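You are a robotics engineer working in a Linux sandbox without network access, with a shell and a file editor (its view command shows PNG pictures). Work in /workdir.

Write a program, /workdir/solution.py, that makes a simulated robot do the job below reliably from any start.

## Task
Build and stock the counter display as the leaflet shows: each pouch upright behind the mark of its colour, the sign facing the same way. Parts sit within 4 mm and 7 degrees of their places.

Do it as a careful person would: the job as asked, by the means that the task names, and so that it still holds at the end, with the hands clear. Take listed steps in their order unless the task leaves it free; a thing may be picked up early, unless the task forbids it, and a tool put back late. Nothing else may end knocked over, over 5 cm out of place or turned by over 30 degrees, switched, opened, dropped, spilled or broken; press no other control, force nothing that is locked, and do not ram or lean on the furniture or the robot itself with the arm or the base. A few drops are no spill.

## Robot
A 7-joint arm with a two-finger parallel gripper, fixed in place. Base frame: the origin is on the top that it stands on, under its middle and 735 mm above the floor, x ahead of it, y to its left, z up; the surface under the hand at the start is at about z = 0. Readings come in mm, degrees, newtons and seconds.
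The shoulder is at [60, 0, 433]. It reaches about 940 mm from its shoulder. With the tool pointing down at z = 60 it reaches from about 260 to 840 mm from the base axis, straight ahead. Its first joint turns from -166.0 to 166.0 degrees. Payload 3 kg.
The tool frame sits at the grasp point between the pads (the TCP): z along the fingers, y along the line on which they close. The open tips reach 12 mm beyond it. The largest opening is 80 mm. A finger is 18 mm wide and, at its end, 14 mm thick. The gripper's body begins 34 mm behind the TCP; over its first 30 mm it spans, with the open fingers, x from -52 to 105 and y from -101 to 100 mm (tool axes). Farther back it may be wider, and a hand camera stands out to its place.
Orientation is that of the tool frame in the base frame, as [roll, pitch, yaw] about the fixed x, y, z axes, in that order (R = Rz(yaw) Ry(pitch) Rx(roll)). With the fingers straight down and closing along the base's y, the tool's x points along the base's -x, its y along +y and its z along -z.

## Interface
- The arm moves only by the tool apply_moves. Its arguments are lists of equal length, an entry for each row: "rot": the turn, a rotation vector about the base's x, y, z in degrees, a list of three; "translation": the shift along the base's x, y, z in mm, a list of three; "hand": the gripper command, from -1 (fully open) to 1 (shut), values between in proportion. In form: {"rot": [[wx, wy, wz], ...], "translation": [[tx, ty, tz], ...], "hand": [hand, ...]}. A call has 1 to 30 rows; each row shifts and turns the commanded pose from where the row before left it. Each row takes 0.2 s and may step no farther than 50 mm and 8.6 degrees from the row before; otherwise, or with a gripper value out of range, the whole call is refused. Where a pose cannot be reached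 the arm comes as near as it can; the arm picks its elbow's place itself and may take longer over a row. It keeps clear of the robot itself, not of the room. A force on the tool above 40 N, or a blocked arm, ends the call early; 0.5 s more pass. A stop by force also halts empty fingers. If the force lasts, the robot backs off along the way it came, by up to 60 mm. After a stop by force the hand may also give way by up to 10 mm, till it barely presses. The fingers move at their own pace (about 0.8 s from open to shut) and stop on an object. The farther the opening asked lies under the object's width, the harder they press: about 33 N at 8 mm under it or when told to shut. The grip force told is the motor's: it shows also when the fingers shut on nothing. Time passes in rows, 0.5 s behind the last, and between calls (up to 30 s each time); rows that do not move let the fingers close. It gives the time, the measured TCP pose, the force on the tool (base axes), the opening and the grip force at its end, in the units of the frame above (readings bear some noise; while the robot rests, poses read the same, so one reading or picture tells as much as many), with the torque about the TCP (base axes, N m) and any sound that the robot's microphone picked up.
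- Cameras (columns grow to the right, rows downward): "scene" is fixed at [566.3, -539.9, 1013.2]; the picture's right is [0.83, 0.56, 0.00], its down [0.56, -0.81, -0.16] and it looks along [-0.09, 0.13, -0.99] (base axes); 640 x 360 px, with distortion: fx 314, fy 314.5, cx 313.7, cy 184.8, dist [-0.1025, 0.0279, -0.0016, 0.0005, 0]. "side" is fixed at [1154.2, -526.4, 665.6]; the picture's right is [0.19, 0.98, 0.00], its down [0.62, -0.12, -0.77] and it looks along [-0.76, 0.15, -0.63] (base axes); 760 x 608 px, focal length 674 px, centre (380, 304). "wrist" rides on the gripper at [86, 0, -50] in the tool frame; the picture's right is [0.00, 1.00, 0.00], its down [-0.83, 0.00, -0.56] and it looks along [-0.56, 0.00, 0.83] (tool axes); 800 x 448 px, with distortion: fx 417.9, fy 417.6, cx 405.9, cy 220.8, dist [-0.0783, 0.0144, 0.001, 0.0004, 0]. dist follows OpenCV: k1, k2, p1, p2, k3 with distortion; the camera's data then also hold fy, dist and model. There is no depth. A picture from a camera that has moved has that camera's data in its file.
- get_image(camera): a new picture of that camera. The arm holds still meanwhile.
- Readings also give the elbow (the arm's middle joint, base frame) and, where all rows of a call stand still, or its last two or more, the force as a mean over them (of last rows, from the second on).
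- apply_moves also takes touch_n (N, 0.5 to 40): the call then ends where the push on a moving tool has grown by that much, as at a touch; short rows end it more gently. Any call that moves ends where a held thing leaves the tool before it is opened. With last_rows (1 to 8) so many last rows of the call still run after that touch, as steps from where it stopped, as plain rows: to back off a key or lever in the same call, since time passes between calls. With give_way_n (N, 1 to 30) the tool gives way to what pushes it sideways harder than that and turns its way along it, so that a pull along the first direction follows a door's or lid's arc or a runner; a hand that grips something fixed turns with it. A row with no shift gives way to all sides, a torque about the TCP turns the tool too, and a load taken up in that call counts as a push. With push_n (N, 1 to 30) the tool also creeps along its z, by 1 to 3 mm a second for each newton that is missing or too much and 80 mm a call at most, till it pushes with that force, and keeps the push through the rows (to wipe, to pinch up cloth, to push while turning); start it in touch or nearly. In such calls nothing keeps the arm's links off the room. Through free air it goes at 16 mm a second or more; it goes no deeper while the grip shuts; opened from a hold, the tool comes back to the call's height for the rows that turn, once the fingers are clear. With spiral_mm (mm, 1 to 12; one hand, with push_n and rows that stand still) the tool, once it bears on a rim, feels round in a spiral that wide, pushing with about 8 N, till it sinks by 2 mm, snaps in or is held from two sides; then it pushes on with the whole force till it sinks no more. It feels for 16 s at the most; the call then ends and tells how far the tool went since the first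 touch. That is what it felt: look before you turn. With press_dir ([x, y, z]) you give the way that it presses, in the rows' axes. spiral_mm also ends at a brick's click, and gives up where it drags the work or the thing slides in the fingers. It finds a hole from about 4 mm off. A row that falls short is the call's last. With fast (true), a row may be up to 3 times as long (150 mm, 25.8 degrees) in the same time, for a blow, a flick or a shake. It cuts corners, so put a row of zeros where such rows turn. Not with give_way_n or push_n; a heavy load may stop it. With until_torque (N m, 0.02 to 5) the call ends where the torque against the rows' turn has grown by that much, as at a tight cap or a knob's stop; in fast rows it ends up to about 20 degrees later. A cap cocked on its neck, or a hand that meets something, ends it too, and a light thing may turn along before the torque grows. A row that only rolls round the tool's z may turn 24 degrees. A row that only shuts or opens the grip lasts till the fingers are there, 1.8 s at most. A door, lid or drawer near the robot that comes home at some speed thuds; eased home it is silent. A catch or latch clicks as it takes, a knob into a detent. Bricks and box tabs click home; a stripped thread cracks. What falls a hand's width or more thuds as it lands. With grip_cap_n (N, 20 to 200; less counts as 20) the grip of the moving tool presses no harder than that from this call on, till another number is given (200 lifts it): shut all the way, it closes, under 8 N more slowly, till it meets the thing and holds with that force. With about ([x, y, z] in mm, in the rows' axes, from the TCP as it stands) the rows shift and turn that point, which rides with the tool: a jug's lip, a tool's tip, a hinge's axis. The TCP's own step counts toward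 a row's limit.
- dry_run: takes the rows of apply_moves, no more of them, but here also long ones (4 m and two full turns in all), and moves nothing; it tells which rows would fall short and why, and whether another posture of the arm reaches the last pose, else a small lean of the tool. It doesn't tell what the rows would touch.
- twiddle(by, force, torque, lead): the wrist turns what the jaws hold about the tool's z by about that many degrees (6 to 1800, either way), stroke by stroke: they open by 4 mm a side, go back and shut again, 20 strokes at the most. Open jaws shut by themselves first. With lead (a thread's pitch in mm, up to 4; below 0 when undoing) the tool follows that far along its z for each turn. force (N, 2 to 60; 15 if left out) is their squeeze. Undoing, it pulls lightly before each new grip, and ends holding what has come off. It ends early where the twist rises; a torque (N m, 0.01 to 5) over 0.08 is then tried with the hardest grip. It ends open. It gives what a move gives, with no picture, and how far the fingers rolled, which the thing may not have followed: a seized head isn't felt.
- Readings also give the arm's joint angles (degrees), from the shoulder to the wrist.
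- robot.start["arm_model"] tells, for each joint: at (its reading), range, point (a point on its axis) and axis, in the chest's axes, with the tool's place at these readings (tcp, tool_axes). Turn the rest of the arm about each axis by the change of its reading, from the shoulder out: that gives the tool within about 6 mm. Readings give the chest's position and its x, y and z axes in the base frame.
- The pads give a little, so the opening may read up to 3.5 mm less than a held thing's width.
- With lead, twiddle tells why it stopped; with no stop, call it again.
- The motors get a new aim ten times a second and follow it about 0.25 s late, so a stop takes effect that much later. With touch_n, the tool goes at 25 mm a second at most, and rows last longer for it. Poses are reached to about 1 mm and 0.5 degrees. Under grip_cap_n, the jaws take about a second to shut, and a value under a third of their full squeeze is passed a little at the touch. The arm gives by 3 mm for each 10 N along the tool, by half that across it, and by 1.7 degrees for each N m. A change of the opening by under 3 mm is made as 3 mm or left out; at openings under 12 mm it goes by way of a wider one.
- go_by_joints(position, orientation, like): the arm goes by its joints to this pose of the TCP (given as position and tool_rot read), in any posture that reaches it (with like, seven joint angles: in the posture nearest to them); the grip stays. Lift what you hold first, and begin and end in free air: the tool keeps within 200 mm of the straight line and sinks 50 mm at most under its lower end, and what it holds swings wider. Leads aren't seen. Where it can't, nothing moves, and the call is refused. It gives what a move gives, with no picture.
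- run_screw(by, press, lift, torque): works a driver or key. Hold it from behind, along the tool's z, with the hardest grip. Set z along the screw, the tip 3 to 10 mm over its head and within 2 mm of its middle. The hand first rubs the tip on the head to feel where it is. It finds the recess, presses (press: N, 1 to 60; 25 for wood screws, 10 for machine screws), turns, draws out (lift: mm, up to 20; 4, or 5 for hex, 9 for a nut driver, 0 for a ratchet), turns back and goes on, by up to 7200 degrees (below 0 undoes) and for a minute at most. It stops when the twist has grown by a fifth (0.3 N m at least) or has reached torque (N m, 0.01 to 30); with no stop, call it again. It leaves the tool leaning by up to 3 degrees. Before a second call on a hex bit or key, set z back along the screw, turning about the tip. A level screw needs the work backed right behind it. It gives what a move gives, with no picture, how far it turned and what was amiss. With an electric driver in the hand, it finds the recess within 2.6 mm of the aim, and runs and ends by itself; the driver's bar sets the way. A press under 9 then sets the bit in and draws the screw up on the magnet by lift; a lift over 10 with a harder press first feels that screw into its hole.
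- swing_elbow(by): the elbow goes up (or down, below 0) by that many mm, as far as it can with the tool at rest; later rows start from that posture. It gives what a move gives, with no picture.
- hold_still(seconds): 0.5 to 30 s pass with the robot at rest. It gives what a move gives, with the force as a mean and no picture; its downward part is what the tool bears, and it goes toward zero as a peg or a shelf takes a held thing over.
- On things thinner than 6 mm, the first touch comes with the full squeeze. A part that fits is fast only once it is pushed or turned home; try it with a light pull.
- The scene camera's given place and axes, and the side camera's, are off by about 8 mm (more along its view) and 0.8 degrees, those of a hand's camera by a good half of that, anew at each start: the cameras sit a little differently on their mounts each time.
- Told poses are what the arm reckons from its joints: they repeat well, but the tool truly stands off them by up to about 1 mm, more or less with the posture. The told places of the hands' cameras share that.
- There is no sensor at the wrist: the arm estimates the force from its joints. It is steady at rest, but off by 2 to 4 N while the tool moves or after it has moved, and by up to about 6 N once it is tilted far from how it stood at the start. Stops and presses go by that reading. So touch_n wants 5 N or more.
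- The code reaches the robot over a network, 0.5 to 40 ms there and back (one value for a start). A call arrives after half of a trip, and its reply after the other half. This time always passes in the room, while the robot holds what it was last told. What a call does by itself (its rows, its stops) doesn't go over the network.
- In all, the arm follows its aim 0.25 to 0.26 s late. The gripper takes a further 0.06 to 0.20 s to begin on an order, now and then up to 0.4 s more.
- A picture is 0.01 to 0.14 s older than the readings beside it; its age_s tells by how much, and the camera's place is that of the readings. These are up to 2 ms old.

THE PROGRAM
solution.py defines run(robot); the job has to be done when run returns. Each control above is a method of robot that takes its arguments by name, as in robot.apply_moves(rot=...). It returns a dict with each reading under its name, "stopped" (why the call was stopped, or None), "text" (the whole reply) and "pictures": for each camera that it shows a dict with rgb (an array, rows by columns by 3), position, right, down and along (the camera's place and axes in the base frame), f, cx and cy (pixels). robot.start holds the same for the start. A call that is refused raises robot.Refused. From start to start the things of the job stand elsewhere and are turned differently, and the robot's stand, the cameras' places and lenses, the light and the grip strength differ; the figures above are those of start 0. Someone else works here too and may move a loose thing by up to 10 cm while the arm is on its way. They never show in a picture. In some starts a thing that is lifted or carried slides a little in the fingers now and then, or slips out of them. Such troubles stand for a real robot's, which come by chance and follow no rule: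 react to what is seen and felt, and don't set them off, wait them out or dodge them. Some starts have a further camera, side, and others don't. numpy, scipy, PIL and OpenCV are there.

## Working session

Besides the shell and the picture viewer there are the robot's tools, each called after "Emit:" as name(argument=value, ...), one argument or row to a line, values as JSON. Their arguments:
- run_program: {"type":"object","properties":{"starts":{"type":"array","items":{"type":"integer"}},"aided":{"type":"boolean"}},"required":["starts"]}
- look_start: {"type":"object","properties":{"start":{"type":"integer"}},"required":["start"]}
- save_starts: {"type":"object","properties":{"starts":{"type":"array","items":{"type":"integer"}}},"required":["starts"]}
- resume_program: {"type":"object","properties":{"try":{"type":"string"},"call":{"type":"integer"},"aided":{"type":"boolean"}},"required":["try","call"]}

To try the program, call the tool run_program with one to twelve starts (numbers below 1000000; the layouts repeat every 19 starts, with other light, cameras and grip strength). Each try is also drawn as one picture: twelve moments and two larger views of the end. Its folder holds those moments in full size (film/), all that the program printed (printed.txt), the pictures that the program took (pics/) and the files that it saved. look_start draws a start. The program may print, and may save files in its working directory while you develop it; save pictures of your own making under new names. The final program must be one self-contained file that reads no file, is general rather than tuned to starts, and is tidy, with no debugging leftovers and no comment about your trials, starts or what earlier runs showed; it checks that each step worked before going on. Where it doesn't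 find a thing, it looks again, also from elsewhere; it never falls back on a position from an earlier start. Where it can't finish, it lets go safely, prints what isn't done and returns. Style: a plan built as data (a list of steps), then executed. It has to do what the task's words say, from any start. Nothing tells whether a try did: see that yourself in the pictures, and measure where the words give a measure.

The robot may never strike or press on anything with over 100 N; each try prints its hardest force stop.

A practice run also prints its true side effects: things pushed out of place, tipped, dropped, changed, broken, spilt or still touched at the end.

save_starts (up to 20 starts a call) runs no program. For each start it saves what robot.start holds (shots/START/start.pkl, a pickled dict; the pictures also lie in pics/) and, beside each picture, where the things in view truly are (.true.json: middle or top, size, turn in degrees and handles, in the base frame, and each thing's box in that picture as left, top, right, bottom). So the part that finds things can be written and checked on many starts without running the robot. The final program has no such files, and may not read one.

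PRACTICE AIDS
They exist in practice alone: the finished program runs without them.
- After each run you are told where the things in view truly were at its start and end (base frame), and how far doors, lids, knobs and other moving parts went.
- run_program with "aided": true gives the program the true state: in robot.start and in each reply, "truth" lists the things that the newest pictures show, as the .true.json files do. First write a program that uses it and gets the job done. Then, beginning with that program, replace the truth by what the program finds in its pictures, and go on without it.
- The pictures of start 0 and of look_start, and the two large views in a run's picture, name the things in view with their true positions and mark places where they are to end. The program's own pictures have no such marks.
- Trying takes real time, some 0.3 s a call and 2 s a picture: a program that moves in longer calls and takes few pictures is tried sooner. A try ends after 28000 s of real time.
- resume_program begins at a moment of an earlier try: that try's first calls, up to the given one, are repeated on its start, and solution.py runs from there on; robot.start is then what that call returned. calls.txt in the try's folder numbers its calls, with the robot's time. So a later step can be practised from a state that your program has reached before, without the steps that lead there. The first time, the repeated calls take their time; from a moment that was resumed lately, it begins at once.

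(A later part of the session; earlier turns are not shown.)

```bash
cd /workdir; cat src/20_vision.py
```

```text
# ---------------------------------------------------------------- pictures and edge fitting

def sample(image, pixels):
    return cv2.remap(image, pixels.astype(np.float32), None, cv2.INTER_CUBIC, borderMode=cv2.BORDER_REPLICATE)


class View:
    """One picture with its camera.  eye is the camera's pose: x right, y down, z along the view."""

    def __init__(self, picture):
        self.rgb = np.asarray(picture['rgb'])
        self.smooth = cv2.GaussianBlur(self.rgb.astype(np.float32), (0, 0), 0.6)
        axes = Rotation.from_matrix(np.array([picture[key] for key in ('right', 'down', 'along')]).T).as_matrix()
        self.told = pose(axes, picture['position'])
        self.eye = self.told
        self.focal = np.array([picture['f'], picture.get('fy', picture['f'])])
        self.centre = np.array([picture['cx'], picture['cy']])
        self.lens = picture.get('dist', [0] * 5)
        self.size = np.array(self.rgb.shape[1::-1])
        self.tool = None
        self.opening = None

    @cached_property
    def vividness(self):
        """How pure the colour is, with thin lettering filled in."""
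        purity = 1 - (self.smooth.min(2) + 8) / (self.smooth.max(2) + 8)
        return cv2.morphologyEx(purity, cv2.MORPH_CLOSE, cv2.getStructuringElement(cv2.MORPH_ELLIPSE, (7, 7)))

    def likeness(self, colour):
        hue, width, purity = COLOURS[colour]
        hues = cv2.cvtColor(self.smooth, cv2.COLOR_RGB2HSV)[..., 0]
        return np.exp(-(wrap(hues - hue) / width) ** 4) * np.clip(0.5 + (self.vividness - purity) / 0.16, 0, 1)

    def texture(self, grain):
        """The light and dark of details some pixels wide, whatever the lighting."""
        level = np.log(self.smooth.mean(2) + 10)
        return np.tanh(8 * (cv2.GaussianBlur(level, (0, 0), grain) - cv2.GaussianBlur(level, (0, 0), 2.5 * grain)))

    def project(self, points, eye=None):
        """Pixels of the points; those behind or far beside the camera land outside the picture."""
        local = apply(inv(self.eye if eye is None else eye), points)
        depth = np.maximum(local[..., 2], 1e-3)
        x, y = np.clip(local[..., 0] / depth, -1.6, 1.6), np.clip(local[..., 1] / depth, -1.6, 1.6)
        k1, k2, p1, p2, k3 = self.lens
        r2 = x * x + y * y
        gain = 1 + r2 * (k1 + r2 * (k2 + r2 * k3))
        bent = np.stack([x * gain + 2 * p1 * x * y + p2 * (r2 + 2 * x * x),
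                         y * gain + 2 * p2 * x * y + p1 * (r2 + 2 * y * y)], -1)
        return bent * self.focal + self.centre

    def contains(self, pixels, margin=5):
        return ((pixels > margin) & (pixels < self.size - 1 - margin)).all(-1)

    def open_to(self, points, shape=None, others=()):
        """Which points are in the picture and hidden neither by the fingers nor by other things."""
        seen = self.contains(self.project(points))
        blockers = [(other.shape, other.pose, 0.8) for other in others]
        if shape is not None:
            blockers.append((*shape, -0.1))
        if self.tool is not None:
            blockers.append((finger_shape(round(self.opening)), self.tool, 2.0))
        for blocker, place, grown in blockers:
            back = inv(place)
            local, eye = apply(back, points), apply(back, self.eye[:3, 3])
            ray = local - eye
            share = np.clip(ray @ (blocker.middle - eye) / (ray * ray).sum(1), 0, 1)
            close = seen & (np.linalg.norm(eye + share[:, None] * ray - blocker.middle, axis=1) < blocker.radius + 3)
            if close.any():
                seen[close] = np.isinf(blocker.entry(eye, local[close], grown))
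        return seen


class Probes:
    """Short scans across the edges that a thing should show in a view."""

    def __init__(self, view, shape, place, chosen, reach):
        self.view, self.reach = view, reach
        self.local = shape.points[chosen]
        points = apply(place, self.local)
        self.pixels = view.project(points)
        along = view.project(points + shape.tangents[chosen] @ place[:3, :3].T) - self.pixels
        along /= np.linalg.norm(along, axis=1, keepdims=True) + 1e-9
        self.normals = along[:, ::-1] * (-1, 1)
        self.weights = self.uncrowded(shape.edge_numbers[chosen])
        steps = np.arange(-reach - 1, reach + 1.1, 0.5)
        line = self.pixels[:, None] + steps[:, None] * self.normals[:, None]
        image = view.vividness if shape.labelled else view.smooth
        scan = sum(sample(image, line + k * along[:, None]) for k in (-1.5, 0, 1.5)) / 3
        if shape.labelled:
            slope = 6 * (scan[:, :-2] - scan[:, 2:]).clip(0)
        else:
            scan /= 2 * np.sqrt(scan.mean((1, 2), keepdims=True).clip(0) + 20)
            slope = np.linalg.norm(scan[:, 2:] - scan[:, :-2], axis=2)
        before, self.slope, after = slope[:, :-2], slope[:, 1:-1], slope[:, 2:]
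        floor = max(0.1, 2.2 * np.percentile(slope, 30))
        self.peaks = (self.slope > before) & (self.slope >= after) & (self.slope > floor)
        self.strength = np.where(self.peaks, self.slope / (self.slope + 3 * floor), 0)
        self.offsets = steps[2:-2] + 0.25 * (before - after) / np.minimum(before - 2 * self.slope + after, -1e-6)

    def uncrowded(self, edge_numbers):
        """Less weight where a parallel edge lies so close that the two blur into one."""
        weights = np.ones(len(self.pixels))
        a, b = cKDTree(self.pixels).query_pairs(9, output_type='ndarray').T
        across = np.abs(((self.pixels[a] - self.pixels[b]) * self.normals[a]).sum(1))
        parallel = np.abs((self.normals[a] * self.normals[b]).sum(1)) > 0.95
        crowded = (edge_numbers[a] != edge_numbers[b]) & parallel & (across < 3.2)
        weights[a[crowded]] = weights[b[crowded]] = 0.15
        return weights

    def slopes(self, transforms):
        """How far each edge moves across itself under each of these changed poses (thing, eye)."""
        moved = [self.view.project(apply(place, self.local), eye) for place, eye in transforms]
        return ((np.array(moved) - self.pixels) * self.normals).sum(2).T

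    def votes(self, offsets, blur):
        """The support for each column of trial offsets."""
        width = np.arange(-int(4 * blur) - 1, int(4 * blur) + 2)
        table = np.zeros_like(self.strength)
        padded = np.pad(self.strength, ((0, 0), (len(width) // 2,) * 2))
        for start, k in enumerate(width):
            np.maximum(table, padded[:, start:start + table.shape[1]] * np.exp(-(k / 2 / blur) ** 2 / 2), out=table)
        table[:, [0, -1]] = 0
        index = np.clip(np.rint(2 * (offsets + self.reach)), 0, table.shape[1] - 1).astype(int)
        return self.weights @ np.take_along_axis(table, index, 1)

    def nearest(self, blur):
        """The offset of the likeliest edge in each scan, and its weight (0 where there is none)."""
        score = np.where(self.peaks, np.sqrt(self.slope) * np.exp(-(self.offsets / blur) ** 2 / 2), 0)
        rows, best = np.arange(len(score)), score.argmax(1)
        return self.offsets[rows, best], self.strength[rows, best] * self.weights

    def found(self):
        return (self.peaks & (np.abs(self.offsets) < 0.9)).any(1)


@dataclass
class Fit:
    pose: np.ndarray
    support: float = 0.0    # the share of the expected edges that are there
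    count: float = 0.0      # how many edge points were expected
    spread: np.ndarray = field(default_factory=lambda: np.full(6, np.inf))

    def good(self, support=0.6, count=25):
        return self.support >= support and self.count >= count


def probe(views, shape, place, others, reach, shown=None):
    """Probes for each view, and which edge points they stand for."""
    if shown is None:
        shown = [view.open_to(apply(place, shape.points), (shape, place), others) for view in views]
    return [Probes(view, shape, place, chosen, reach) for view, chosen in zip(views, shown) if chosen.sum() > 3], shown


def fit_edges(views, shape, place, doubt, others=(), pivot=None):
    """Moves a shape from a guessed pose till its edges lie on those in the views.

    doubt holds the guess's standard deviations: shifts along and turns about the axes of pivot,
    a pose in the shape's frame.
    """
    doubt = np.maximum(np.array(doubt, float), 1e-4)
    pivot = shift(*shape.middle) if pivot is None else pivot
    change, width = np.zeros(6), 1.0
    random = np.random.default_rng(0)

    def placed(step):
        return place @ pivot @ nudge(step) @ inv(pivot)

    def linear(probes):
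        return probes.slopes([(placed(change + 0.01 * axis), None) for axis in np.eye(6)]) / 0.01

    for _ in range(4):
        scans, _ = probe(views, shape, placed(change), others, 1)
        if not scans:
            return Fit(place)
        slopes = [linear(scan) for scan in scans]
        sway = np.percentile(np.linalg.norm(np.vstack(slopes) * doubt * width, axis=1), 70)
        if sway < 1:
            break
        scans, _ = probe(views, shape, placed(change), others, int(min(3 * sway + 3, 70)))
        trials, scale = random.normal(size=(1500, 6)) * doubt * width, width
        for _ in range(3):
            trials[0] = 0 if scale == width else trials[0]
            score = sum(scan.votes(slope @ trials.T, max(0.7, sway * scale / width / 5))
                        for scan, slope in zip(scans, slopes))
            score = score / (score.max() + 1e-9) - 0.004 * (((change + trials) / doubt) ** 2).sum(1)
            leaders = trials[np.argsort(-score)[:20]]
            scale *= 0.4
            trials = np.vstack([leaders, np.repeat(leaders, 30, 0) + random.normal(size=(600, 6)) * doubt * scale])
        change, width = change + leaders[0], width * 0.3
    shown = None
    for blur in (2.5, 2.0, 1.5, 1.2, 1.0, 1.0):
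        scans, shown = probe(views, shape, placed(change), others, 5, shown)
        if not scans:
            return Fit(place)
        slopes = np.vstack([linear(scan) for scan in scans])
        offsets, weights = np.hstack([scan.nearest(blur) for scan in scans])
        step = np.zeros(6)
        for _ in range(4):
            trust = weights / (1 + ((offsets - slopes @ step) / (0.4 * blur)) ** 2) ** 2 / EDGE_NOISE ** 2
            normal = slopes.T * trust @ slopes + np.diag(doubt ** -2)
            step = np.linalg.solve(normal, slopes.T @ (trust * offsets) - change / doubt ** 2)
        change += step
    count = sum(scan.weights.sum() for scan in scans)
    support = sum(scan.weights @ scan.found() for scan in scans) / count
    return Fit(placed(change), support, count, np.sqrt(np.diag(inv(normal))))


class Imprint:
    """How a pouch looked as it was gripped.  Seen edge-on, only its print and its contents tell how it slides."""

    def __init__(self, view, shape, place, others):
        self.view, self.place = view, place
        camera = inv(place) @ view.eye
        rays = apply(camera, 300 * box(np.arange(-0.2, 0.2, 0.008), np.arange(-0.55, 0.55, 0.008), (1,)))
        eye = camera[:3, 3]
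        share = shape.entry(eye, rays)
        points = eye + (rays - eye)[np.isfinite(share)] * share[np.isfinite(share), None]
        points = points[view.open_to(apply(place, points), None, others)]
        vivid = cv2.erode(view.vividness, np.ones((5, 5)))
        self.points = points[sample(vivid, view.project(apply(place, points))[None])[0] > 0.35]

    def follow(self, view, place, doubt, others, pivot):
        """Like fit_edges; the support is the likeness of the two pictures."""
        points = self.points[view.open_to(apply(place, self.points), None, others)]
        if len(points) < 100:
            return Fit(place)

        def placed(changes):
            return place @ pivot @ nudge(changes * doubt) @ inv(pivot)

        def shades(image, seen, places):
            values = sample(image, seen.project(apply(places, points)))
            values -= values.mean(1, keepdims=True)
            return values / (np.linalg.norm(values, axis=1, keepdims=True) + 1e-9)

        change, trials = np.zeros(6), 1.2 * np.random.default_rng(0).normal(size=(1000, 6))
        for grain in (4, 2.5, 1.5):
            then, image = shades(self.view.texture(grain), self.view, self.place[None])[0], view.texture(grain)
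            trials = np.vstack([change, trials])
            change = trials[np.argmax(shades(image, view, placed(trials)) @ then - 0.005 * (trials ** 2).sum(1))]
            for _ in range(8):
                now = shades(image, view, placed(change + 0.1 * np.vstack([np.zeros(6), np.eye(6), -np.eye(6)])))
                slopes = (now[1:7] - now[7:]) / 0.2
                change = change + np.linalg.solve(slopes @ slopes.T + 0.01 * np.eye(6),
                                                  slopes @ (then - now[0]) - 0.01 * change)
            trials = np.zeros(6)
        return Fit(placed(change), now[0] @ then, len(points))


def calibrate(views, shape, place, mount):
    """Fits the hand camera's offset on its mount and a level shape's pose to views from all round.

    Returns the offset, the pose, and the worst view's share of edges that are where they should be.
    """
    doubt = np.r_[6, 6, 12, 1, 1, 1, 20, 20, 0.7, 0.1, 0.1, 5, np.tile([0.3, 0.3, 0.3, 0.03, 0.03, 0.03], len(views))]
    sightings = []
    for view in views:
        view.eye = view.told @ mount
        own = fit_edges([view], shape, place, (6, 6, 6, 0.8, 0.8, 1.5))
        own = fit_edges([view], shape, own.pose, (1, 1, 2, 0.5, 0.5, 0.3))
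        scans, _ = probe([view], shape, own.pose, (), 5)
        if not scans or not own.good():
            return mount, place, 0.0
        offsets, weights = scans[0].nearest(1.0)
        sightings.append((scans[0], offsets, weights / (1 + (offsets / 0.4) ** 2) ** 2))
    level = shift(*place[:2, 3]) @ spin(z=yaw_of(place))

    def misfits(values):
        return [scan.slopes([(level @ nudge(values[6:12]), scan.view.told @ nudge(values[:6]) @ nudge(wobble))])[:, 0]
                - offsets for (scan, offsets, _), wobble in zip(sightings, values[12:].reshape(-1, 6))]

    def cost(values):
        edges = [misfit * np.sqrt(weights) / EDGE_NOISE for misfit, (_, _, weights) in zip(misfits(values), sightings)]
        return np.hstack(edges + [values / doubt])

    values = least_squares(cost, np.zeros(len(doubt)), x_scale=doubt, max_nfev=12).x
    wobble = np.abs(values[12:] / doubt[12:]).max()
    shares = [np.average(np.abs(misfit) < 1, weights=weights) for misfit, (_, _, weights) in zip(misfits(values), sightings)]
    return nudge(values[:6]), level @ nudge(values[6:12]), min(shares) if wobble < 6 else 0.0
```

```bash
cd /workdir; cat src/25_kinds.py src/30_arm.py
```

```text
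# ---------------------------------------------------------------- the kit and the plan

@dataclass(frozen=True, eq=False)
class Kind:
    name: str
    shape: Shape
    patches: tuple              # level cuts (x, y, half length, half width, z) in which its colour shows
    colourings: tuple           # the colours that those patches may have
    holds: tuple = ()           # places (x, y) on its upper edge where it may be held, the best first
    depth: float = 0.0          # how far under that edge the fingertips may go
    heading: float = 0.0        # of the hand, in the part's frame, for pads flat on its faces
    reversible: bool = False    # it may go in either way round
    leans: tuple = (0,)         # it yields to pads that lean by so much
    hops: tuple = ()            # sideways offsets (x, y) to try when it won't go in
    floor: float = 6.0          # the height at which it stands at first
    pinch: float = 5.5          # the opening when it is held
    sure: float = 0.65          # the share of its edges that proves it to be there


def both_ways(*places, y=0):
    return ((0, y), *[(sign * x, y) for x in places for sign in (1, -1)])


def plain(*colours):
    return tuple((colour,) * 3 for colour in colours)


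NUDGES = ((0, 0), (0, 0), (2.5, 0.8), (-2.5, -0.8), (2.5, -0.8), (-2.5, 0.8), (5.5, 0), (-5.5, 0))
BASE = Kind('base', base_shape(), tuple((x, -55, 25, 7, 24.6) for x in MARK_X), tuple(permutations(FLAVOURS)),
            floor=0.0)
SIDE = Kind('side', side_shape(), ((0, 0, 3, 51, 30), (0, 21, 3, 30, 75), (0, 40, 3, 12, 125)), plain('card'),
            tuple((0, y) for y in (42, 34, 24, 12, 4)), 34, heading=90,
            hops=2 * both_ways(0.3, 0.1, 0.6) + both_ways(1, 1.5))
STEP = Kind('step block', step_shape(), ((0, 0, 89, 17, 46), (0, 16, 89, 3, 60)), plain('blue'),
            both_ways(12, 24, 32, 38, y=16), 12, hops=NUDGES)
RAIL = Kind('rail', board_shape(36), ((0, 0, 108, 3, 34), (0, 0, 108, 3, 24)), plain('pink'),
            both_ways(8, 16, 24, 34), 24, reversible=True, hops=NUDGES)
SIGN = Kind('sign', board_shape(68), ((0, 0, 108, 3, 66), (0, 0, 108, 3, 54)), plain('yellow'),
            both_ways(8, 16, 24), 30, hops=NUDGES)
POUCH = Kind('pouch', pouch_shape(), ((0, 0, 21, 3, 76), (0, 0, 21, 7, 64)), plain(*FLAVOURS),
             both_ways(6, 12), 11, reversible=True, leans=(0, 5, -5, 10, -10), hops=NUDGES, pinch=1.1, sure=0.38)


@dataclass(frozen=True)
class Step:
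    name: str
    kind: Kind
    seat: tuple         # the middle of the part's foot, in the base's frame
    entry: float        # the height over the seat at which the part first comes between others
    mark: int = None    # the colour mark that a pouch stands behind
    drop: int = 0       # a part may be let go this far over its seat


PLAN = [
    Step('left side', SIDE, (-SIDE_X, 0, 10), 14),
    Step('right side', SIDE, (SIDE_X, 0, 10), 14),
    Step('step block', STEP, (0, 8, 16), 126),
    Step('front rail', RAIL, (0, -40, 30), 36),
    Step('middle rail', RAIL, (0, -8, 70), 36),
    Step('back rail', RAIL, (0, 24, 105.2), 36),
    *[Step(f'back {place} pouch', POUCH, (MARK_X[mark], 9, 64), 78, mark)
      for mark, place in enumerate(('left', 'middle', 'right'))],
    *[Step(f'front {place} pouch', POUCH, (MARK_X[mark], -25, 24), 82, mark, drop=14)
      for mark, place in enumerate(('left', 'middle', 'right'))],
    Step('sign', SIGN, (0, 40, 142), 36),
]


@dataclass(eq=False)
class Thing:
    kind: Kind
    pose: np.ndarray
    colours: tuple = None
    step: Step = None       # the step that has put it into the display
    seated: bool = False    # it was seen to sit there as it should

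    @property
    def shape(self):
        return self.kind.shape

    @property
    def middle(self):
        return apply(self.pose, self.shape.middle)

    def overlaps(self, other):
        return (other.shape.distance(apply(inv(other.pose) @ self.pose, self.shape.skin)) < 2).mean() > 0.08


# ---------------------------------------------------------------- the arm

class Trouble(Exception):
    """Something went otherwise than planned; the step is begun anew."""


class Kinematics:
    """The arm's chain, for choosing postures with the elbow up and the joints off their stops."""

    def __init__(self, start):
        model = start['arm_model']
        axes, origin = np.array(start['chest axes'], float).T, np.array(start['chest position'], float)
        self.at = np.array(model['at'], float)
        self.low, self.high = np.array(model['range'], float).T
        self.points = np.array(model['point']) @ axes.T + origin
        self.axes = np.array([unit(axes @ axis) for axis in model['axis']])
        self.tool = pose(axes @ np.array(model['tool_axes']).T, axes @ model['tcp'] + origin)
        self.shoulder = self.points[0]

    def bearing(self, places):
        away = np.asarray(places)[..., :2] - self.shoulder[:2]
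        return np.degrees(np.arctan2(away[..., 1], away[..., 0]))

    def forward(self, joints):
        """Tool poses, and each joint's point and axis, for rows of joint angles."""
        chain = np.tile(np.eye(4), (len(joints), 1, 1))
        points, axes = [], []
        for point, axis, angle in zip(self.points, self.axes, np.radians(joints - self.at).T):
            points.append(chain[:, :3, :3] @ point + chain[:, :3, 3])
            axes.append(chain[:, :3, :3] @ axis)
            twist = np.zeros((4, 4))
            twist[:3, :3], twist[:3, 3] = np.cross(np.eye(3), axis), np.cross(point, axis)
            chain = chain @ (np.eye(4) + np.multiply.outer(np.sin(angle), twist)
                             + np.multiply.outer(1 - np.cos(angle), twist @ twist))
        return chain @ self.tool, np.stack(points, 1), np.stack(axes, 1)

    def solve(self, poses, seeds=None):
        """Joint angles for each tool pose, and how strained each posture is (inf if out of reach)."""
        poses = np.asarray(poses)
        if seeds is not None:
            return self.descend(poses, np.array(seeds, float))
        bearing = self.bearing(poses[:, :3, 3])
        heading = np.degrees(np.arctan2(poses[:, 1, 1], poses[:, 0, 1])) - 90
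        middle = (self.low[6] + self.high[6]) / 2
        seeds = np.tile([0., 25, 0, 115, 0, 40, 0], (len(poses), 1))
        seeds[:, 0], seeds[:, 6] = bearing, middle + wrap(bearing - heading - middle)
        joints, strain = self.descend(poses, seeds.copy())
        hard = np.flatnonzero((strain > 5) & (joints[:, 3] > 100))
        for swing in (-30, 30) if len(hard) else ():
            other, other_strain = self.descend(poses[hard], seeds[hard] + [-swing, 0, swing, 0, 0, 0, 0])
            better = other_strain < strain[hard]
            joints[hard[better]], strain[hard[better]] = other[better], other_strain[better]
        return joints, strain

    def descend(self, poses, joints):
        upright = np.array([0, 0, 1, 0, 0, 0, 0])
        margin = np.array([12, 12, 12, 6, 12, 8, 14])
        for count in range(28):
            tools, points, axes = self.forward(joints)
            turn = Rotation.from_matrix(poses[:, :3, :3] @ tools[:, :3, :3].transpose(0, 2, 1)).as_rotvec()
            error = np.hstack([poses[:, :3, 3] - tools[:, :3, 3], 300 * turn])
            jacobian = np.radians(np.concatenate([np.cross(axes, tools[:, None, :3, 3] - points), 300 * axes], 2))
            over = joints - np.clip(joints, self.low + margin, self.high - margin)
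            ease = 0.01 if count < 23 else 0.0
            damping = 0.02 + ease * (60 * (over != 0) + upright)
            normal = jacobian @ jacobian.transpose(0, 2, 1) + damping[:, :, None] * np.eye(7)
            pull = (jacobian @ error[:, :, None])[:, :, 0] - ease * (60 * over + upright * joints)
            step = np.linalg.solve(normal, pull[:, :, None])[:, :, 0]
            joints += step * np.minimum(1, 20 / (np.abs(step).max(1, keepdims=True) + 1e-9))
        slack = np.minimum(joints - self.low, self.high - joints)
        out = np.radians(self.bearing(poses[:, :3, 3]))
        elbow = points[:, 3] - self.shoulder
        aside = np.abs(elbow[:, 1] * np.cos(out) - elbow[:, 0] * np.sin(out))
        behind = np.maximum(0, -elbow[:, 0] * np.cos(out) - elbow[:, 1] * np.sin(out))
        strain = (aside / 80) ** 2 + (behind / 70) ** 2 + (np.maximum(0, 55 - joints[:, 3]) / 10) ** 2
        strain += 6 * (np.maximum(0, 1 - slack / (2 * margin)) ** 2).sum(1)
        reached = (np.linalg.norm(error, axis=1) < 0.5) & (slack.min(1) > 1.5) & (joints[:, 3] > 32)
        natural = (aside < 160) & (behind < 130) & (np.abs(joints[:, 4]) < 70)
        return joints, np.where(reached & natural, strain, np.inf)


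def between(start, end, share):
    turn = Rotation.from_matrix(end[:3, :3] @ start[:3, :3].T).as_rotvec() * share
    return pose(Rotation.from_rotvec(turn).as_matrix() @ start[:3, :3], start[:3, 3] + share * (end - start)[:3, 3])


def gap(start, end):
    """The distance and the angle between two poses."""
    step = difference(start, end)
    return np.linalg.norm(step[:3]), np.linalg.norm(step[3:])


class Arm:
    """The robot's controls, with the commanded pose (aim) and the measured one (tool) kept up to date."""

    def __init__(self, robot):
        self.robot = robot
        self.kinematics = Kinematics(robot.start)
        self.note(robot.start)
        self.aim = self.tool
        self.asked_opening = min(self.opening, 80.0)
        self.told_mount = inv(self.tool) @ View(robot.start['pictures']['wrist']).told
        self.mount = np.eye(4)

    def note(self, reading):
        self.reading = reading
        self.tool = pose(Rotation.from_euler('xyz', reading['tool_rot'], degrees=True).as_matrix(), reading['position'])
        self.joints = np.array(reading['joint angles'], float)
        self.opening = reading['opening']
        if reading['stopped']:
            self.aim = self.tool
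        return reading['stopped']

    def glide(self, *goals, pace=30.0, **options):
        """Straight moves through the goals at pace mm a row.  Returns why they were stopped, or None."""
        rows = []
        for goal in goals:
            length, angle = gap(self.aim, goal)
            count = max(1, math.ceil(length / pace), math.ceil(angle / min(8.0, pace / 2)))
            turn = Rotation.from_matrix(goal[:3, :3] @ self.aim[:3, :3].T).as_rotvec(degrees=True)
            rows += [((turn / count).tolist(), ((goal - self.aim)[:3, 3] / count).tolist())] * count
            self.aim = goal
        for first in range(0, len(rows), 30):
            turns, shifts = map(list, zip(*rows[first:first + 30]))
            hand = [1 - self.asked_opening / 40] * len(turns)
            if self.note(self.robot.apply_moves(rot=turns, translation=shifts, hand=hand, **options)):
                return self.reading['stopped']
        return None

    def swing(self, goal, joints):
        """A move by joints to a chosen posture.  Returns why it was stopped or refused, or None."""
        angles = Rotation.from_matrix(goal[:3, :3]).as_euler('xyz', degrees=True)
        try:
            reading = self.robot.go_by_joints(position=goal[:3, 3].tolist(), orientation=angles.tolist(),
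                                              like=joints.tolist())
        except self.robot.Refused as refusal:
            return str(refusal)
        self.aim = goal
        return self.note(reading)

    def trim(self, goal, lead=(0, 0, 0), within=0.5):
        """Brings a point in the tool's frame to its place at the goal; the joints stick too much for a finer turn."""
        for _ in range(4):
            miss = apply(goal, lead) - apply(self.tool, lead)
            if gap(self.tool, goal)[1] > 0.6:
                stopped = self.glide(goal @ inv(self.tool) @ self.aim)
            elif np.linalg.norm(miss * (1, 1, 0.6)) > within:
                stopped = self.glide(shift(*0.8 * miss) @ self.aim)
            else:
                return
            if stopped:
                return

    def grip(self, opening):
        self.asked_opening = float(opening)
        return self.glide(self.aim)

    def rest(self, seconds=0.5):
        self.note(self.robot.hold_still(seconds=seconds))

    def look(self):
        """A picture from the hand camera, taken at rest."""
        self.rest()
        view = View(self.robot.get_image(camera='wrist')['pictures']['wrist'])
        view.eye = view.told @ self.mount
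        view.tool, view.opening = self.tool, self.opening
        return view

    def overview(self):
        return View(self.robot.get_image(camera='scene')['pictures']['scene'])
```

```bash
cd /workdir; cat src/40_planner.py src/50_finding.py
```

```text
# ---------------------------------------------------------------- grasps and paths

PALM = palm_shape()
STAND = Shape([box((-225, 155), (-135, 225), (70, 102)), box((-70, 135), (-80, 80), (100, 520))])


def cloud_of(things):
    """Points all over the things and the robot's own stand."""
    return np.vstack([STAND.skin[STAND.skin[:, 0] > -80]] + [apply(thing.pose, thing.shape.skin) for thing in things])


def clearance(shape, place, cloud, enough):
    """The least distance of a shape from the cloud and the table top, up to enough."""
    low, high = shape.corners.min(0) - enough, shape.corners.max(0) + enough
    corners = apply(place, box(*zip(low, high)))
    cloud = cloud[((cloud > corners.min(0)) & (cloud < corners.max(0))).all(1)]
    local = apply(inv(place), cloud)
    local = local[((local > low) & (local < high)).all(1)]
    return min(enough, apply(place, shape.corners)[:, 2].min(), shape.distance(local).min(initial=enough))


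def cramp(room):
    """The cost of having little clearance."""
    return max(0, 4.5 - room) / 2 + 4 * max(0, 2 - room)


class Hand:
    """The room taken by the hand, with its fingers at some opening, and by the thing that it holds."""

    def __init__(self, opening=AJAR, load=None, grip=None):
        self.solids = [(PALM, np.eye(4)), (finger_shape(round(opening)), np.eye(4))]
        if load is not None:
            self.solids.append((load.shape, inv(grip)))

    def room(self, tool, cloud, enough=12.0):
        return min(clearance(shape, tool @ place, cloud, enough) for shape, place in self.solids)

    def corners(self, tool):
        return np.vstack([apply(tool @ place, shape.corners) for shape, place in self.solids])

    def lowest(self, tool):
        return self.corners(tool)[:, 2].min()

    def keeps_to(self, tool, target):
        """Whether the hand stays over its work: low down only close to it."""
        corners = self.corners(tool)
        aside = np.linalg.norm(corners[:, :2] - target[:2], axis=1)
        return (aside < np.where(corners[:, 2] > CRUISE - 15, 330, 150 + 0.3 * corners[:, 2])).all()


@dataclass
class Grasp:
    grip: np.ndarray            # the tool in the part's frame, once it is held
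    lean: float = 0.0           # how the pads lean against the part as they shut
    cost: float = 0.0
    seat: np.ndarray = None     # the part in the base's frame as it is let go

    def pick(self, place):
        return place @ self.grip @ spin(x=self.lean)


@lru_cache(maxsize=None)
def grasps_of(kind):
    """The ways to hold a part from above, with the pads well on it and the palm clear of it."""
    pad = np.array([(x, 0, z) for x in np.linspace(-8, 8, 5) for z in np.linspace(-7, 11.5, 12)])
    skin, grasps = kind.shape.skin, []
    for (rank, hold), flip, pitch in product(enumerate(kind.holds), (0, 180), PITCHES):
        column = apply(shift(*hold) @ spin(z=kind.heading), box((-5, 5), (0,), np.arange(30, 170, 0.5)))
        top = column[kind.shape.distance(column) < 0.01, 2].max()
        turn = hand_turn(kind.heading + flip, pitch)
        tip = apply(turn, box((-9, 9), (0,), (12,)))[:, 2].min()
        for lift in np.arange(0, kind.depth - 7, 3):
            grip = shift(*hold, top - kind.depth + lift - tip) @ turn
            covered = (kind.shape.distance(apply(grip, pad)) < 0.01).mean()
            if covered > 0.33 and PALM.distance(apply(inv(grip), skin)).min() > 4:
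                cost = (pitch / 17) ** 2 + 0.08 * rank + 4 * (1 - covered) + 0.06 * lift
                grasps += [Grasp(grip, lean, cost + (lean / 5) ** 2) for lean in kind.leans]
    return sorted(grasps, key=lambda grasp: grasp.cost)


class Planner:
    def __init__(self, kinematics):
        self.kinematics = kinematics

    @staticmethod
    def seatings(grasp, step, base, cloud):
        """The ways to set a part that is held so into its seat with the hand clear of the display."""
        hand = Hand(AJAR - 2)
        for turn in (0, 180) if step.kind.reversible else (0,):
            seat = shift(*step.seat) @ spin(z=turn)
            room = hand.room(base @ shift(z=step.drop) @ seat @ grasp.grip, cloud)
            if room > 1.5:
                drop = next(drop for drop in range(step.drop + 1) if drop == step.drop
                            or hand.room(base @ shift(z=drop) @ seat @ grasp.grip, cloud) > 1.5)
                yield replace(grasp, seat=shift(z=drop) @ seat, cost=grasp.cost + 0.1 * drop + cramp(room))

    def best_seating(self, grasps, step, base, cloud):
        grasps = [seating for grasp in grasps for seating in self.seatings(grasp, step, base, cloud)]
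        if not grasps:
            return None
        seated = np.array([base @ grasp.seat @ grasp.grip for grasp in grasps])
        joints, strain = self.kinematics.solve(seated)
        strain = np.maximum(strain, self.kinematics.solve(shift(z=step.entry + 25) @ seated, joints)[1])
        best = min((replace(grasp, cost=grasp.cost + extra) for grasp, extra in zip(grasps, strain)),
                   key=lambda grasp: grasp.cost)
        return best if np.isfinite(best.cost) else None

    def choose(self, thing, step, base, others, failed):
        """The best grasp that serves both to take a part and to seat it, unlike those that failed, or None."""
        cloud, hand = cloud_of(others), Hand()
        grasps = grasps_of(thing.kind)
        picks = np.array([grasp.pick(thing.pose) for grasp in grasps])
        joints, strain = self.kinematics.solve(picks)
        fit = np.flatnonzero(np.isfinite(strain))
        if len(fit):
            above = self.kinematics.solve(shift(z=thing.kind.depth + 18) @ picks[fit], joints[fit])[1]
            strain[fit] = np.maximum(strain[fit], above)
        for grip in failed:
            strain += [6 * (np.linalg.norm(gap(grip, grasp.grip)) < 16) for grasp in grasps]
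        ranked = sorted((grasp.cost + strain[i], i) for i, grasp in enumerate(grasps) if np.isfinite(strain[i]))
        best = None
        for first in range(0, min(len(ranked), 600), 20):
            if best and ranked[first][0] > best.cost - 1:
                break
            rooms = [(hand.room(picks[i], cloud), cost, i) for cost, i in ranked[first:first + 20]]
            batch = [replace(grasps[i], cost=cost + cramp(room)) for room, cost, i in rooms if room > 0.5]
            found = self.best_seating(batch, step, base, cloud)
            if found and (not best or found.cost < best.cost):
                best = found
        return best

    def climb(self, tool, joints, hand, cloud, height):
        """Poses and postures from a pose upward till all that the hand bears is over a height."""
        path = [(tool, joints)]
        changes = list(product((0, 25, -25), (0, 7, -7)))
        while hand.lowest(tool) < height - 1 and len(path) < 14:
            rise = min(45, height - hand.lowest(tool) + 3)
            outward = spin(z=self.kinematics.bearing(tool[:3, 3]))
            options = [shift(*tool[:3, 3]) @ outward @ shift(x=out, z=rise) @ spin(y=lean) @ outward.T
                       @ pose(tool[:3, :3], 0) for out, lean in changes]
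            postures, strain = self.kinematics.solve(options, [joints] * len(options))
            costs = np.minimum(strain, 1e3) + [abs(out) / 40 + abs(lean) / 9 for out, lean in changes]
            best = next(i for i in np.argsort(costs)
                        if i == 0 or min(hand.room(between(tool, options[i], share), cloud) for share in (0.5, 1)) > 8)
            tool, joints = options[best], postures[best]
            path.append((tool, joints))
        return path

    def straight(self, start, goal, joints, hand, cloud):
        """Whether a short straight move keeps the arm at ease and the hand clear."""
        length, angle = gap(start, goal)
        if length > 260 or angle > 50:
            return False
        path = [between(start, goal, share) for share in np.linspace(0, 1, 3 + int(length / 20 + angle / 8))]
        strain = self.kinematics.solve(path, [joints] * len(path))[1]
        rooms = [hand.room(tool, cloud, 20) for tool in path]
        return np.isfinite(strain[1:]).all() and min(rooms) > min(rooms[0], rooms[-1]) - 1

    def vantages(self, target, distance, headings, camera, hand, cloud, count):
        """Tool poses that show a point from far apart; the first headings are preferred.

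        camera is the pose, in the tool's frame, whose z runs through where the point is to be in the picture.
        """
        tools, costs = [], []
        for (rank, heading), pitch, stretch in product(enumerate(headings), (-8, -20, 4, 16, -32, 28), (1, 1.2, 1.45)):
            turn = hand_turn(heading, pitch)
            tools.append(shift(*target - apply(turn @ camera, (0, 0, distance * stretch))) @ turn)
            costs.append(0.1 * rank + ((pitch + 8) / 20) ** 2 + 6 * (stretch - 1))
        tools = np.array(tools)
        costs = costs + self.kinematics.solve(tools)[1]
        sights = (tools @ camera)[:, :3, 2]
        chosen = []
        while len(chosen) < count and np.isfinite(costs.min()):
            best = costs.argmin()
            costs[best] = np.inf
            if hand.keeps_to(tools[best], target) and hand.room(tools[best], cloud, 30) >= 30:
                chosen.append(tools[best])
                costs += 6 * np.exp(-(np.linalg.norm(sights - sights[best], axis=1) / 0.45) ** 2)
        return chosen


# ---------------------------------------------------------------- finding things by their colours

@lru_cache(maxsize=None)
def stencils(patch, cell):
    """For each turn, weights on the grid that add up a patch and take away a ring round it."""
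    x, y, length, width, _ = patch
    reach = cell * math.ceil((math.hypot(abs(x) + length, abs(y) + width) + 16) / cell)
    cells = np.arange(-reach, reach + 1, cell)
    grid = np.stack(np.meshgrid(cells, cells, [0.0]), -1)[:, :, 0]
    result = []
    for yaw in range(0, 360, cell):
        local = apply(spin(z=-yaw), grid)
        outside = np.maximum(np.abs(local[..., 0] - x) - length, np.abs(local[..., 1] - y) - width)
        core, ring = np.clip(0.5 - outside / cell, 0, 1), np.clip(2 - np.abs(outside - 10) / cell, 0, 1)
        result.append((core / core.sum() - ring / ring.sum()).astype(np.float32))
    return result


def guesses(views, kind, centre, radius, cell, others=()):
    """Upright things whose coloured patches show at the same place in all the views: (score, thing), best first."""
    cells = np.arange(-radius, radius + 1, cell)
    grid = np.stack(np.meshgrid(cells + centre[0], cells + centre[1], [kind.floor]), -1)[:, :, 0]

    @lru_cache(maxsize=None)
    def response(patch, colour):
        points = grid + (0, 0, patch[4])
        seen = np.array([view.open_to(points.reshape(-1, 3), None, others).reshape(grid.shape[:2]) for view in views])
        logs = np.log([sample(view.likeness(colour), view.project(points)).clip(0) + 0.08 for view in views])
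        plane = np.exp((logs * seen).sum(0) / seen.sum(0).clip(1)) * (seen.sum(0) >= min(2, len(views)))
        return np.array([cv2.filter2D(plane.astype(np.float32), -1, stencil) for stencil in stencils(patch, cell)])

    found = []
    for colours in kind.colourings:
        scores = np.mean([response(patch, colour) for patch, colour in zip(kind.patches, colours)], 0)
        scores = scores[:180 // cell] if kind.reversible else scores
        for _ in range(8):
            turn, row, column = np.unravel_index(scores.argmax(), scores.shape)
            if scores[turn, row, column] < 0.15:
                break
            found.append((scores[turn, row, column], Thing(kind, shift(*grid[row, column]) @ spin(z=cell * turn), colours)))
            near = (turn + np.arange(-60 // cell, 60 // cell + 1)) % len(scores)
            spot = np.abs(apply(inv(found[-1][1].pose), grid)[..., :2] - kind.shape.middle[:2]) < kind.shape.half[:2] + 12
            scores[(near[:, None], *np.nonzero(spot.all(2)))] = 0
    return sorted(found, key=lambda guess: -guess[0])


def facing(views, sign, others):
    """The sign with its red print on its front, or None if neither face shows enough."""
    shares = []
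    for side in (-1, 1):
        points = apply(sign.pose, box(np.arange(-80, 80, 2), (3.1 * side,), np.arange(20, 62, 2)))
        reds = [np.zeros(0)]
        for view in views:
            seen = view.open_to(points, None, others)
            if seen.any() and side * unit(view.eye[:3, 3] - sign.middle) @ sign.pose[:3, 1] > 0.2:
                reds.append(sample(view.likeness('red'), view.project(points[seen])[None])[0])
        reds = np.hstack(reds)
        shares.append(reds.mean() if len(reds) > 300 else None)
    if shares == [None, None]:
        return None
    front, back = (0.025 if share is None else share for share in shares)
    return sign if front > back else replace(sign, pose=sign.pose @ spin(z=180))


def identify(views, kind, centre, known, wanted):
    """The standing parts of a kind, other than the known ones, whose colours and edges the views show."""
    fits = []
    for score, guess in guesses(views, kind, centre, 240, 3, known)[:wanted + 10]:
        if not any(guess.overlaps(other) for other in known):
            fit = fit_edges(views, kind.shape, guess.pose, (4, 4, 0.6, 0.3, 0.3, 3), known)
            if fit.good(kind.sure - 0.1):
                fits.append((fit.support + score, replace(guess, pose=fit.pose)))
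    found = []
    for _, thing in sorted(fits, key=lambda fit: -fit[0]):
        if len(found) < wanted and not any(thing.overlaps(other) for other in known + found):
            found.append(thing)
    return found
```

```bash
cd /workdir; cat src/60_job.py; cat dev/hooks.py dev/conf.py dev/aided.py
```

```text
# ---------------------------------------------------------------- the job

ALL_ROUND = np.arange(0, 360, 30)
ASKANCE = np.array([50, -50, 70, -70, 30, -30, 90, -90])
STILL = (1.5, 1.5, 0.6, 0.3, 0.3, 0.7)
FIRM = (0.6, 0.8, 0.6, 0.5, 0.4, 0.4)
SLID = (3, 0.8, 6, 0.6, 4, 0.5)


def heading_of(tool):
    return yaw_of(tool @ spin(z=90)) - 90


def misplacement(shape, place, goal):
    """How far a shape's corners lie from where they should: sideways and in height."""
    away = apply(place, shape.corners) - apply(goal, shape.corners)
    return np.linalg.norm(away[:, :2], axis=1).max(), np.abs(away[:, 2]).max()


class Job:
    def __init__(self, robot):
        self.arm = Arm(robot)
        self.planner = Planner(self.arm.kinematics)
        self.things = []    # all that is known to stand about, the base included
        self.base = None
        self.held = None
        self.grip = None    # the tool in the frame of the held thing, as last seen
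        self.taken = None   # the same, as it was taken or after it last slid

    # -- moving

    def hand(self):
        return Hand(self.arm.asked_opening if self.held is None else 6, self.held, self.grip)

    def cruise(self):
        return max([178] + [apply(thing.pose, thing.shape.corners)[:, 2].max() for thing in self.things]) + 55

    def move(self, *goals, **options):
        stopped = self.arm.glide(*goals, **options)
        if stopped:
            raise Trouble(f'a move was stopped: {stopped}')

    def travel(self, goal):
        """To a pose in free air: straight if that is easy, else up, over by the joints, and down."""
        arm, hand, cloud = self.arm, self.hand(), cloud_of(self.things)
        if self.planner.straight(arm.aim, goal, arm.joints, hand, cloud):
            return self.move(goal)
        up = self.planner.climb(arm.aim, arm.joints, hand, cloud, self.cruise())
        down = self.planner.climb(goal, arm.kinematics.solve([goal])[0][0], hand, cloud, self.cruise())[::-1]
        self.move(*[tool for tool, _ in up[1:]])
        stopped = arm.swing(*down[0])
        if stopped:
            raise Trouble(f'a swing was stopped: {stopped}')
        self.move(*[tool for tool, _ in down[1:]])

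    # -- looking

    def look_at(self, target, distance, headings=ALL_ROUND, count=1):
        tools = self.planner.vantages(target, distance, headings, self.arm.told_mount, self.hand(),
                                      cloud_of(self.things), count)
        bearing = self.arm.kinematics.bearing(target)
        views = []
        for tool in sorted(tools, key=lambda tool: wrap(bearing - heading_of(tool) + 45)):
            self.travel(tool)
            views.append(self.arm.look())
        return views

    def others(self, thing):
        return [other for other in self.things if other is not thing]

    def fit(self, thing, views, doubt=STILL):
        others = self.others(thing)
        if self.held is not None:
            others.append(replace(self.held, pose=views[-1].tool @ inv(self.grip)))
        return fit_edges(views, thing.shape, levelled(thing.pose, thing.floor), doubt, others)

    def measure_grip(self, view):
        """Where the held part sits between the pads."""
        place = view.tool @ inv(self.taken)
        if self.held.kind is POUCH:
            return
        firm, slid = (fit_edges([view], self.held.shape, place, doubt, self.things, self.taken) for doubt in (FIRM, SLID))
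        fit = slid if slid.support > firm.support + 0.12 else firm
        if not fit.good(0.0, 0):
            raise Trouble(f'the {self.held.kind.name} is not in the hand as it was')
        self.grip = inv(fit.pose) @ view.tool
        if fit is slid:
            self.taken = self.grip

    def measure_display(self, views, needed=True):
        fit = self.fit(self.base, views)
        if fit.good(0.6, 40):
            self.move_display(fit.pose)
        elif needed or fit.count > 80:
            raise Trouble('the display is not where it was')

    def move_display(self, place):
        change = place @ inv(self.base.pose)
        for thing in self.things:
            if thing.step or thing is self.base:
                thing.pose = change @ thing.pose

    # -- the parts of a step

    def select(self, step):
        """The part for a step and the grasp for it.  The back row gets the pouches that are harder to take."""
        loose = [thing for thing in self.things if thing.kind is step.kind and not thing.step
                 and (step.mark is None or thing.colour == self.marks[step.mark])]
        options = [(self.planner.choose(thing, step, self.base.pose, self.others(thing)), thing) for thing in loose]
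        options = [option for option in options if option[0]]
        if not options:
            raise Trouble(f'no {step.kind.name} can be taken')
        return (max if step.kind is POUCH else min)(options, key=lambda option: option[0].cost)

    def take(self, thing, grasp):
        arm = self.arm
        if abs(arm.asked_opening - AJAR) > 1:
            arm.grip(AJAR)
        heading = heading_of(grasp.pick(thing.pose))
        views = self.look_at(thing.middle, 150 + thing.shape.radius, heading + ASKANCE)
        for above in (thing.kind.depth + 18, None):
            fit = self.fit(thing, views)
            if not fit.good(0.4):
                raise Trouble(f'the {thing.kind.name} is not where it was')
            thing.pose = fit.pose
            if above:
                self.travel(shift(z=above) @ grasp.pick(thing.pose))
                views.append(arm.look())
        goal = grasp.pick(thing.pose)
        self.move(shift(z=thing.kind.depth + 4) @ goal)
        self.move(goal, pace=4, touch_n=TOUCH)
        arm.trim(goal)
        arm.grip(0)
        arm.look()
        self.things.remove(thing)
        self.held, self.grip, self.taken = thing, grasp.grip, grasp.grip
        self.move(shift(z=thing.kind.free) @ arm.aim, pace=5)
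        self.measure_grip(arm.look())

    def tool_for(self, place):
        """The tool's pose with the held part at a pose in the base's frame."""
        return self.base.pose @ place @ self.grip

    def sight(self, aside=False):
        """Measures the held part and the display in one picture.  Returns the part's pose in the base's frame."""
        view = self.arm.look()
        self.measure_grip(view)
        self.measure_display([view], needed=aside)
        return inv(self.base.pose) @ view.tool @ inv(self.grip)

    def feel(self, *places, touch=TOUCH):
        """Moves the held part slowly through poses in the base's frame.  False if it meets something."""
        lag = self.arm.aim @ inv(self.arm.tool)
        return not self.arm.glide(*[lag @ self.tool_for(place) for place in places], pace=2, touch_n=touch)

    def hover(self, place, lead, within):
        self.move(self.tool_for(place), pace=6)
        self.arm.trim(self.tool_for(place), apply(inv(self.grip), lead), within)

    def slot_in(self, seat, entry, hop):
        """A side has next to no play, so its back corner goes in first and is drawn to the slot's end."""
        corner = (0, 53, 0)

        def tilted(y, z, tilt, x=0.0):
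            return shift(x, y, entry + z) @ seat @ shift(*corner) @ spin(x=-tilt) @ inv(shift(*corner))

        for offset in (hop[0], hop[0] / 2):
            self.hover(tilted(-2.5, 2, 4, offset), corner, 0.25)
            if self.feel(tilted(-2.5, -4.5, 4, offset)):
                self.feel(tilted(1, -4.5, 4), tilted(1.3, -4.5, 1), tilted(0.8, -7, 0), tilted(0.3, -entry - 2, 0),
                          touch=TOUCH + 2)
                return

    def set_in(self, step, seat, height, hop):
        self.hover(shift(*hop, height) @ seat, (0, 0, 0), 0.5)
        end = shift(*np.clip(hop, -1, 1), 0.3 if step.kind is POUCH else -1.5) @ seat
        self.feel(*([shift(*hop, height - 10) @ seat] if height > 14 else []), end)

    def seat(self, step, grasp):
        part, seat = self.held, grasp.seat
        aside = shift(y=-85) if step.kind is STEP else np.eye(4)
        self.travel(self.tool_for(aside @ shift(z=205 - step.seat[2]) @ seat))
        self.sight(aside=True)
        self.move(self.tool_for(aside @ shift(z=step.entry + 16) @ seat))
        self.move(self.tool_for(aside @ shift(z=step.entry + 6) @ seat), pace=4, touch_n=TOUCH)
        self.sight()
        height = step.entry + 4
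        for hop in step.kind.hops:
            if step.kind is SIDE:
                self.slot_in(seat, step.entry, hop)
            else:
                self.set_in(step, seat, height, hop)
            place = self.sight()
            print('   hop', hop, difference(seat, place))
            short = misplacement(part.shape, place, seat)[1]
            if short < 4:
                part.pose, part.step = self.base.pose @ place, step
                return
            height = step.entry + 3 if step.kind is SIDE else short + 4
            self.move(shift(z=max(0, seat[2, 3] + height - place[2, 3])) @ self.arm.aim, pace=6)
        raise Trouble(f'the {step.name} will not go in')

    def release(self):
        arm, part = self.arm, self.held
        arm.grip(AJAR)
        self.things.append(part)
        self.held = None
        self.move(shift(z=part.kind.depth + 12) @ arm.aim, pace=10)
        return part

    def inspect(self, part):
        heading = heading_of(self.arm.aim)
        views = self.look_at(part.middle, 270, heading + ASKANCE)
        self.measure_display(views)
        part.pose = self.base.pose @ shift(*part.step.seat) @ spin(z=180 * round(yaw_of(inv(self.base.pose) @ part.pose) / 180))
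        fit = self.fit(part, views, (1.5, 1.5, 1.5, 1.5, 1, 1))
        print(part.step.name, 'off by', difference(part.pose, fit.pose).round(1), round(fit.support, 2), round(fit.count))
        part.pose = fit.pose

    def run(self):
        self.survey()
        for step in PLAN:
            grasp, thing = self.select(step)
            self.take(thing, grasp)
            self.seat(step, grasp)
            self.inspect(self.release())


def run(robot):
    Job(robot).run()


# ================================================================ development hooks
import pickle, time, sys, traceback
np.set_printoptions(precision=2, suppress=True, linewidth=170)
SHOTS, TRUTH, CTX = [], {}, {}
import builtins
_LOG = []


def print(*a, **k):
    _LOG.append(' '.join(str(x) for x in a))
    if sys._getframe(1).f_code.co_name in SPEAK:
        builtins.print(*a)


_KINDS = {'display base': BASE, 'display side': SIDE, 'blue step block': STEP, 'pink rail': RAIL, 'yellow sign board': SIGN, 'chilli pouch': POUCH, 'lime pouch': POUCH, 'cheese pouch': POUCH}
_COL = {'chilli pouch': ('red',) * 3, 'lime pouch': ('green',) * 3, 'cheese pouch': ('yellow',) * 3}


class Spy:
    def __init__(self, robot):
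        self._r, self.start, self.Refused, self.n = robot, robot.start, robot.Refused, 0

    def __getattr__(self, name):
        def call(**k):
            self.n += 1
            r = getattr(self._r, name)(**k)
            if name == 'get_image':
                CTX['pic'] = r['pictures'][k['camera']]
                CTX['truth'] = r.get('truth')
            elif name != 'hold_still' and (r.get('stopped') or 'ound' in r['text'] or 'short' in r['text'] or VERBOSE):
                print(f"  [{self.n}] {name} t={r['time']} p={r['position']} F={r['wrist_force']} o={r['opening']} j={np.round(r['joint angles']).astype(int).tolist()} stop={str(r['stopped'])[:60]}",
                      [l for l in r['text'].split('\n') if 'ound' in l or 'short' in l])
            return r
        return call


def _events(job, view, truth):
    known = TRUTH.setdefault('known', [])
    held = None
    if job.held is not None and view.tool is not None:
        want = apply(view.tool @ inv(job.grip), job.held.shape.middle)
        cands = [t for t in truth if _KINDS.get(t['name']) is job.held.kind]
        held = min(cands, key=lambda t: np.linalg.norm(want - t['centre']), default=None)
        if held is None:
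            print('    EVENT held thing not in view', view.number)
        else:
            off = (view.tool @ inv(job.grip))[:3, :3].T @ (held['centre'] - want)
            line = f"held {held['name']} v{view.number} off {off} tilt {held['tilt']} o={view.opening}"
            (event if np.linalg.norm(off) > 2.6 else print)('    ' + line)
    for t in truth:
        if t is held or 'yaw' not in t or 'tilt' not in t:
            continue
        same = [k for k in known if k['name'] == t['name']]
        if not any(np.linalg.norm(np.subtract(k['centre'], t['centre'])) < 2.5 and abs(wrap(k['yaw'] - t['yaw'])) < 2.5 and abs(k['tilt'] - t['tilt']) < 3 for k in same):
            placed = [x for x in job.things if x.step and _KINDS.get(t['name']) is x.kind and np.linalg.norm(x.middle - t['centre']) < 3.5 and t['tilt'] < 4]
            if TRUTH.get('begun') and not placed:
                near = min(same, key=lambda k: np.linalg.norm(np.subtract(k['centre'], t['centre'])), default=None)
                if near:
                    event(f"    moved v{view.number} call {job.arm.robot.n} {t['name']} {t['centre']} yaw {t['yaw']} tilt {t['tilt']} from {near['centre']} yaw {near['yaw']}")
            known.append(t)
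    TRUTH['begun'] = True


def event(*a):
    TRUTH['events'] = TRUTH.get('events', 0) + 1
    _LOG.append('EVENT ' + ' '.join(map(str, a)))
    if TRUTH['events'] <= 6:
        builtins.print(*a)


def _keep(view, cam):
    job = CTX['job']
    pic = dict(CTX['pic']); pic['rgb'] = cv2.imencode('.jpg', np.ascontiguousarray(pic['rgb'][..., ::-1]), [cv2.IMWRITE_JPEG_QUALITY, 97, cv2.IMWRITE_JPEG_SAMPLING_FACTOR, cv2.IMWRITE_JPEG_SAMPLING_FACTOR_444])[1]
    stack = [f.name for f in traceback.extract_stack() if f.name not in ('look', '_look', '_keep', 'wrapped', '_overview', '<listcomp>')][-3:]
    SHOTS.append(dict(pic=pic, cam=cam, call=job.arm.robot.n, tool=view.tool, opening=view.opening, mount=job.arm.mount, stack=stack, truth=CTX['truth'],
                      things=[(t.kind.name, t.pose, t.colours, t.step and t.step.name) for t in job.things],
                      held=job.held and (job.held.kind.name, job.grip, job.held.colours)))
    view.number = len(SHOTS) - 1
    _events(job, view, CTX['truth'] or [])
    return view


_look0, _over0, _fit0 = Arm.look, Arm.overview, fit_edges
Arm.look = lambda self: _keep(_look0(self), 'wrist')
Arm.overview = lambda self: _keep(_over0(self), 'scene')


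def fit_edges(views, shape, place, doubt, others=(), pivot=None):
    f = _fit0(views, shape, place, doubt, others, pivot)
    who = sys._getframe(1).f_code.co_name.replace('<genexpr>', 'measure_grip')
    if who in LOGFITS:
        piv = shift(*shape.middle) if pivot is None else pivot
        name = [k.name for k in _KINDS.values() if k.shape is shape]
        print(f"    fit {who} {name[:1]} v{[getattr(v, 'number', -1) for v in views]} d={difference(place @ piv, f.pose @ piv)} s={f.support:.2f} n={f.count:.0f} sd={f.spread}")
    return f


def _traced(name):
    f = getattr(Job, name)

    def wrapped(self, *a, **k):
        t = time.process_time()
        print(f"[{self.arm.robot.n}] t={self.arm.reading['time']} {name}", *[x.name for x in a if isinstance(x, Step)])
        r = f(self, *a, **k)
        if name == 'select':
            g = r[0]; print('    grasp', g.grip[:3, 3], 'z', g.grip[:3, 2], 'x', g.grip[:3, 0], 'lean', g.lean, 'cost %.1f' % g.cost, 'at', r[1].pose[:3, 3], 'seat', g.seat[:3, 3], 'cpu %.1f' % (time.process_time() - t))
        return r
    setattr(Job, name, wrapped)


for _n in TRACED:
    _traced(_n)


def run(robot):
    t = time.process_time()
    job = CTX['job'] = Job(Spy(robot))
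    try:
        job.run()
    except Exception:
        print(traceback.format_exc()[-250:])
    print('END calls', job.arm.robot.n, 'pics', len(SHOTS), 'time', job.arm.reading['time'], 'cpu %.0f' % (time.process_time() - t))
    open('log.txt', 'w').write('\n'.join(_LOG) + '\n')
    pickle.dump(SHOTS, open('shots.pkl', 'wb'))

VERBOSE = False
LOGFITS = ('fit', 'measure_grip')
TRACED = ('select', 'take', 'seat', 'release', 'inspect')
SPEAK = ('run',)


def _truth_things(L):
    D = {(t['name'], tuple(t['centre'])): t for t in L if t['name'] in _KINDS}
    return [Thing(_KINDS[t['name']], shift(*t['centre'][:2], t['foot_top_z'][0]) @ spin(z=t['yaw']), _COL.get(t['name'])) for t in D.values()]


def _survey(self):
    arm = self.arm
    T = _truth_things(arm.robot.start['truth'])
    self.move(shift(z=max(0, 350 - arm.aim[2, 3])) @ arm.aim)
    arm.overview()
    self.base = [t for t in T if t.kind is BASE][0]
    self.things = [self.base]
    views = self.look_at(self.base.middle, 480, count=2)
    arm.overview()
    views = self.look_at(self.base.middle, 310, count=6)
    arm.mount, self.base.pose, quality = calibrate(views, BASE.shape, self.base.pose, arm.mount)
    print('mount', difference(np.eye(4), arm.mount), 'quality', quality, 'base', difference(np.eye(4), self.base.pose))
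    self.marks = BASE.colours
    self.things = T
    for kinds in ((SIDE, RAIL, SIGN), (STEP, POUCH)):
        G = [t for t in T if t.kind in kinds]
        views = self.look_at(np.mean([t.middle for t in G], 0), 400, count=3)
        for t in G:
            t.pose = self.fit(t, views, (2, 2, 1, .3, .3, 1.5)).pose


Job.survey = _survey
```

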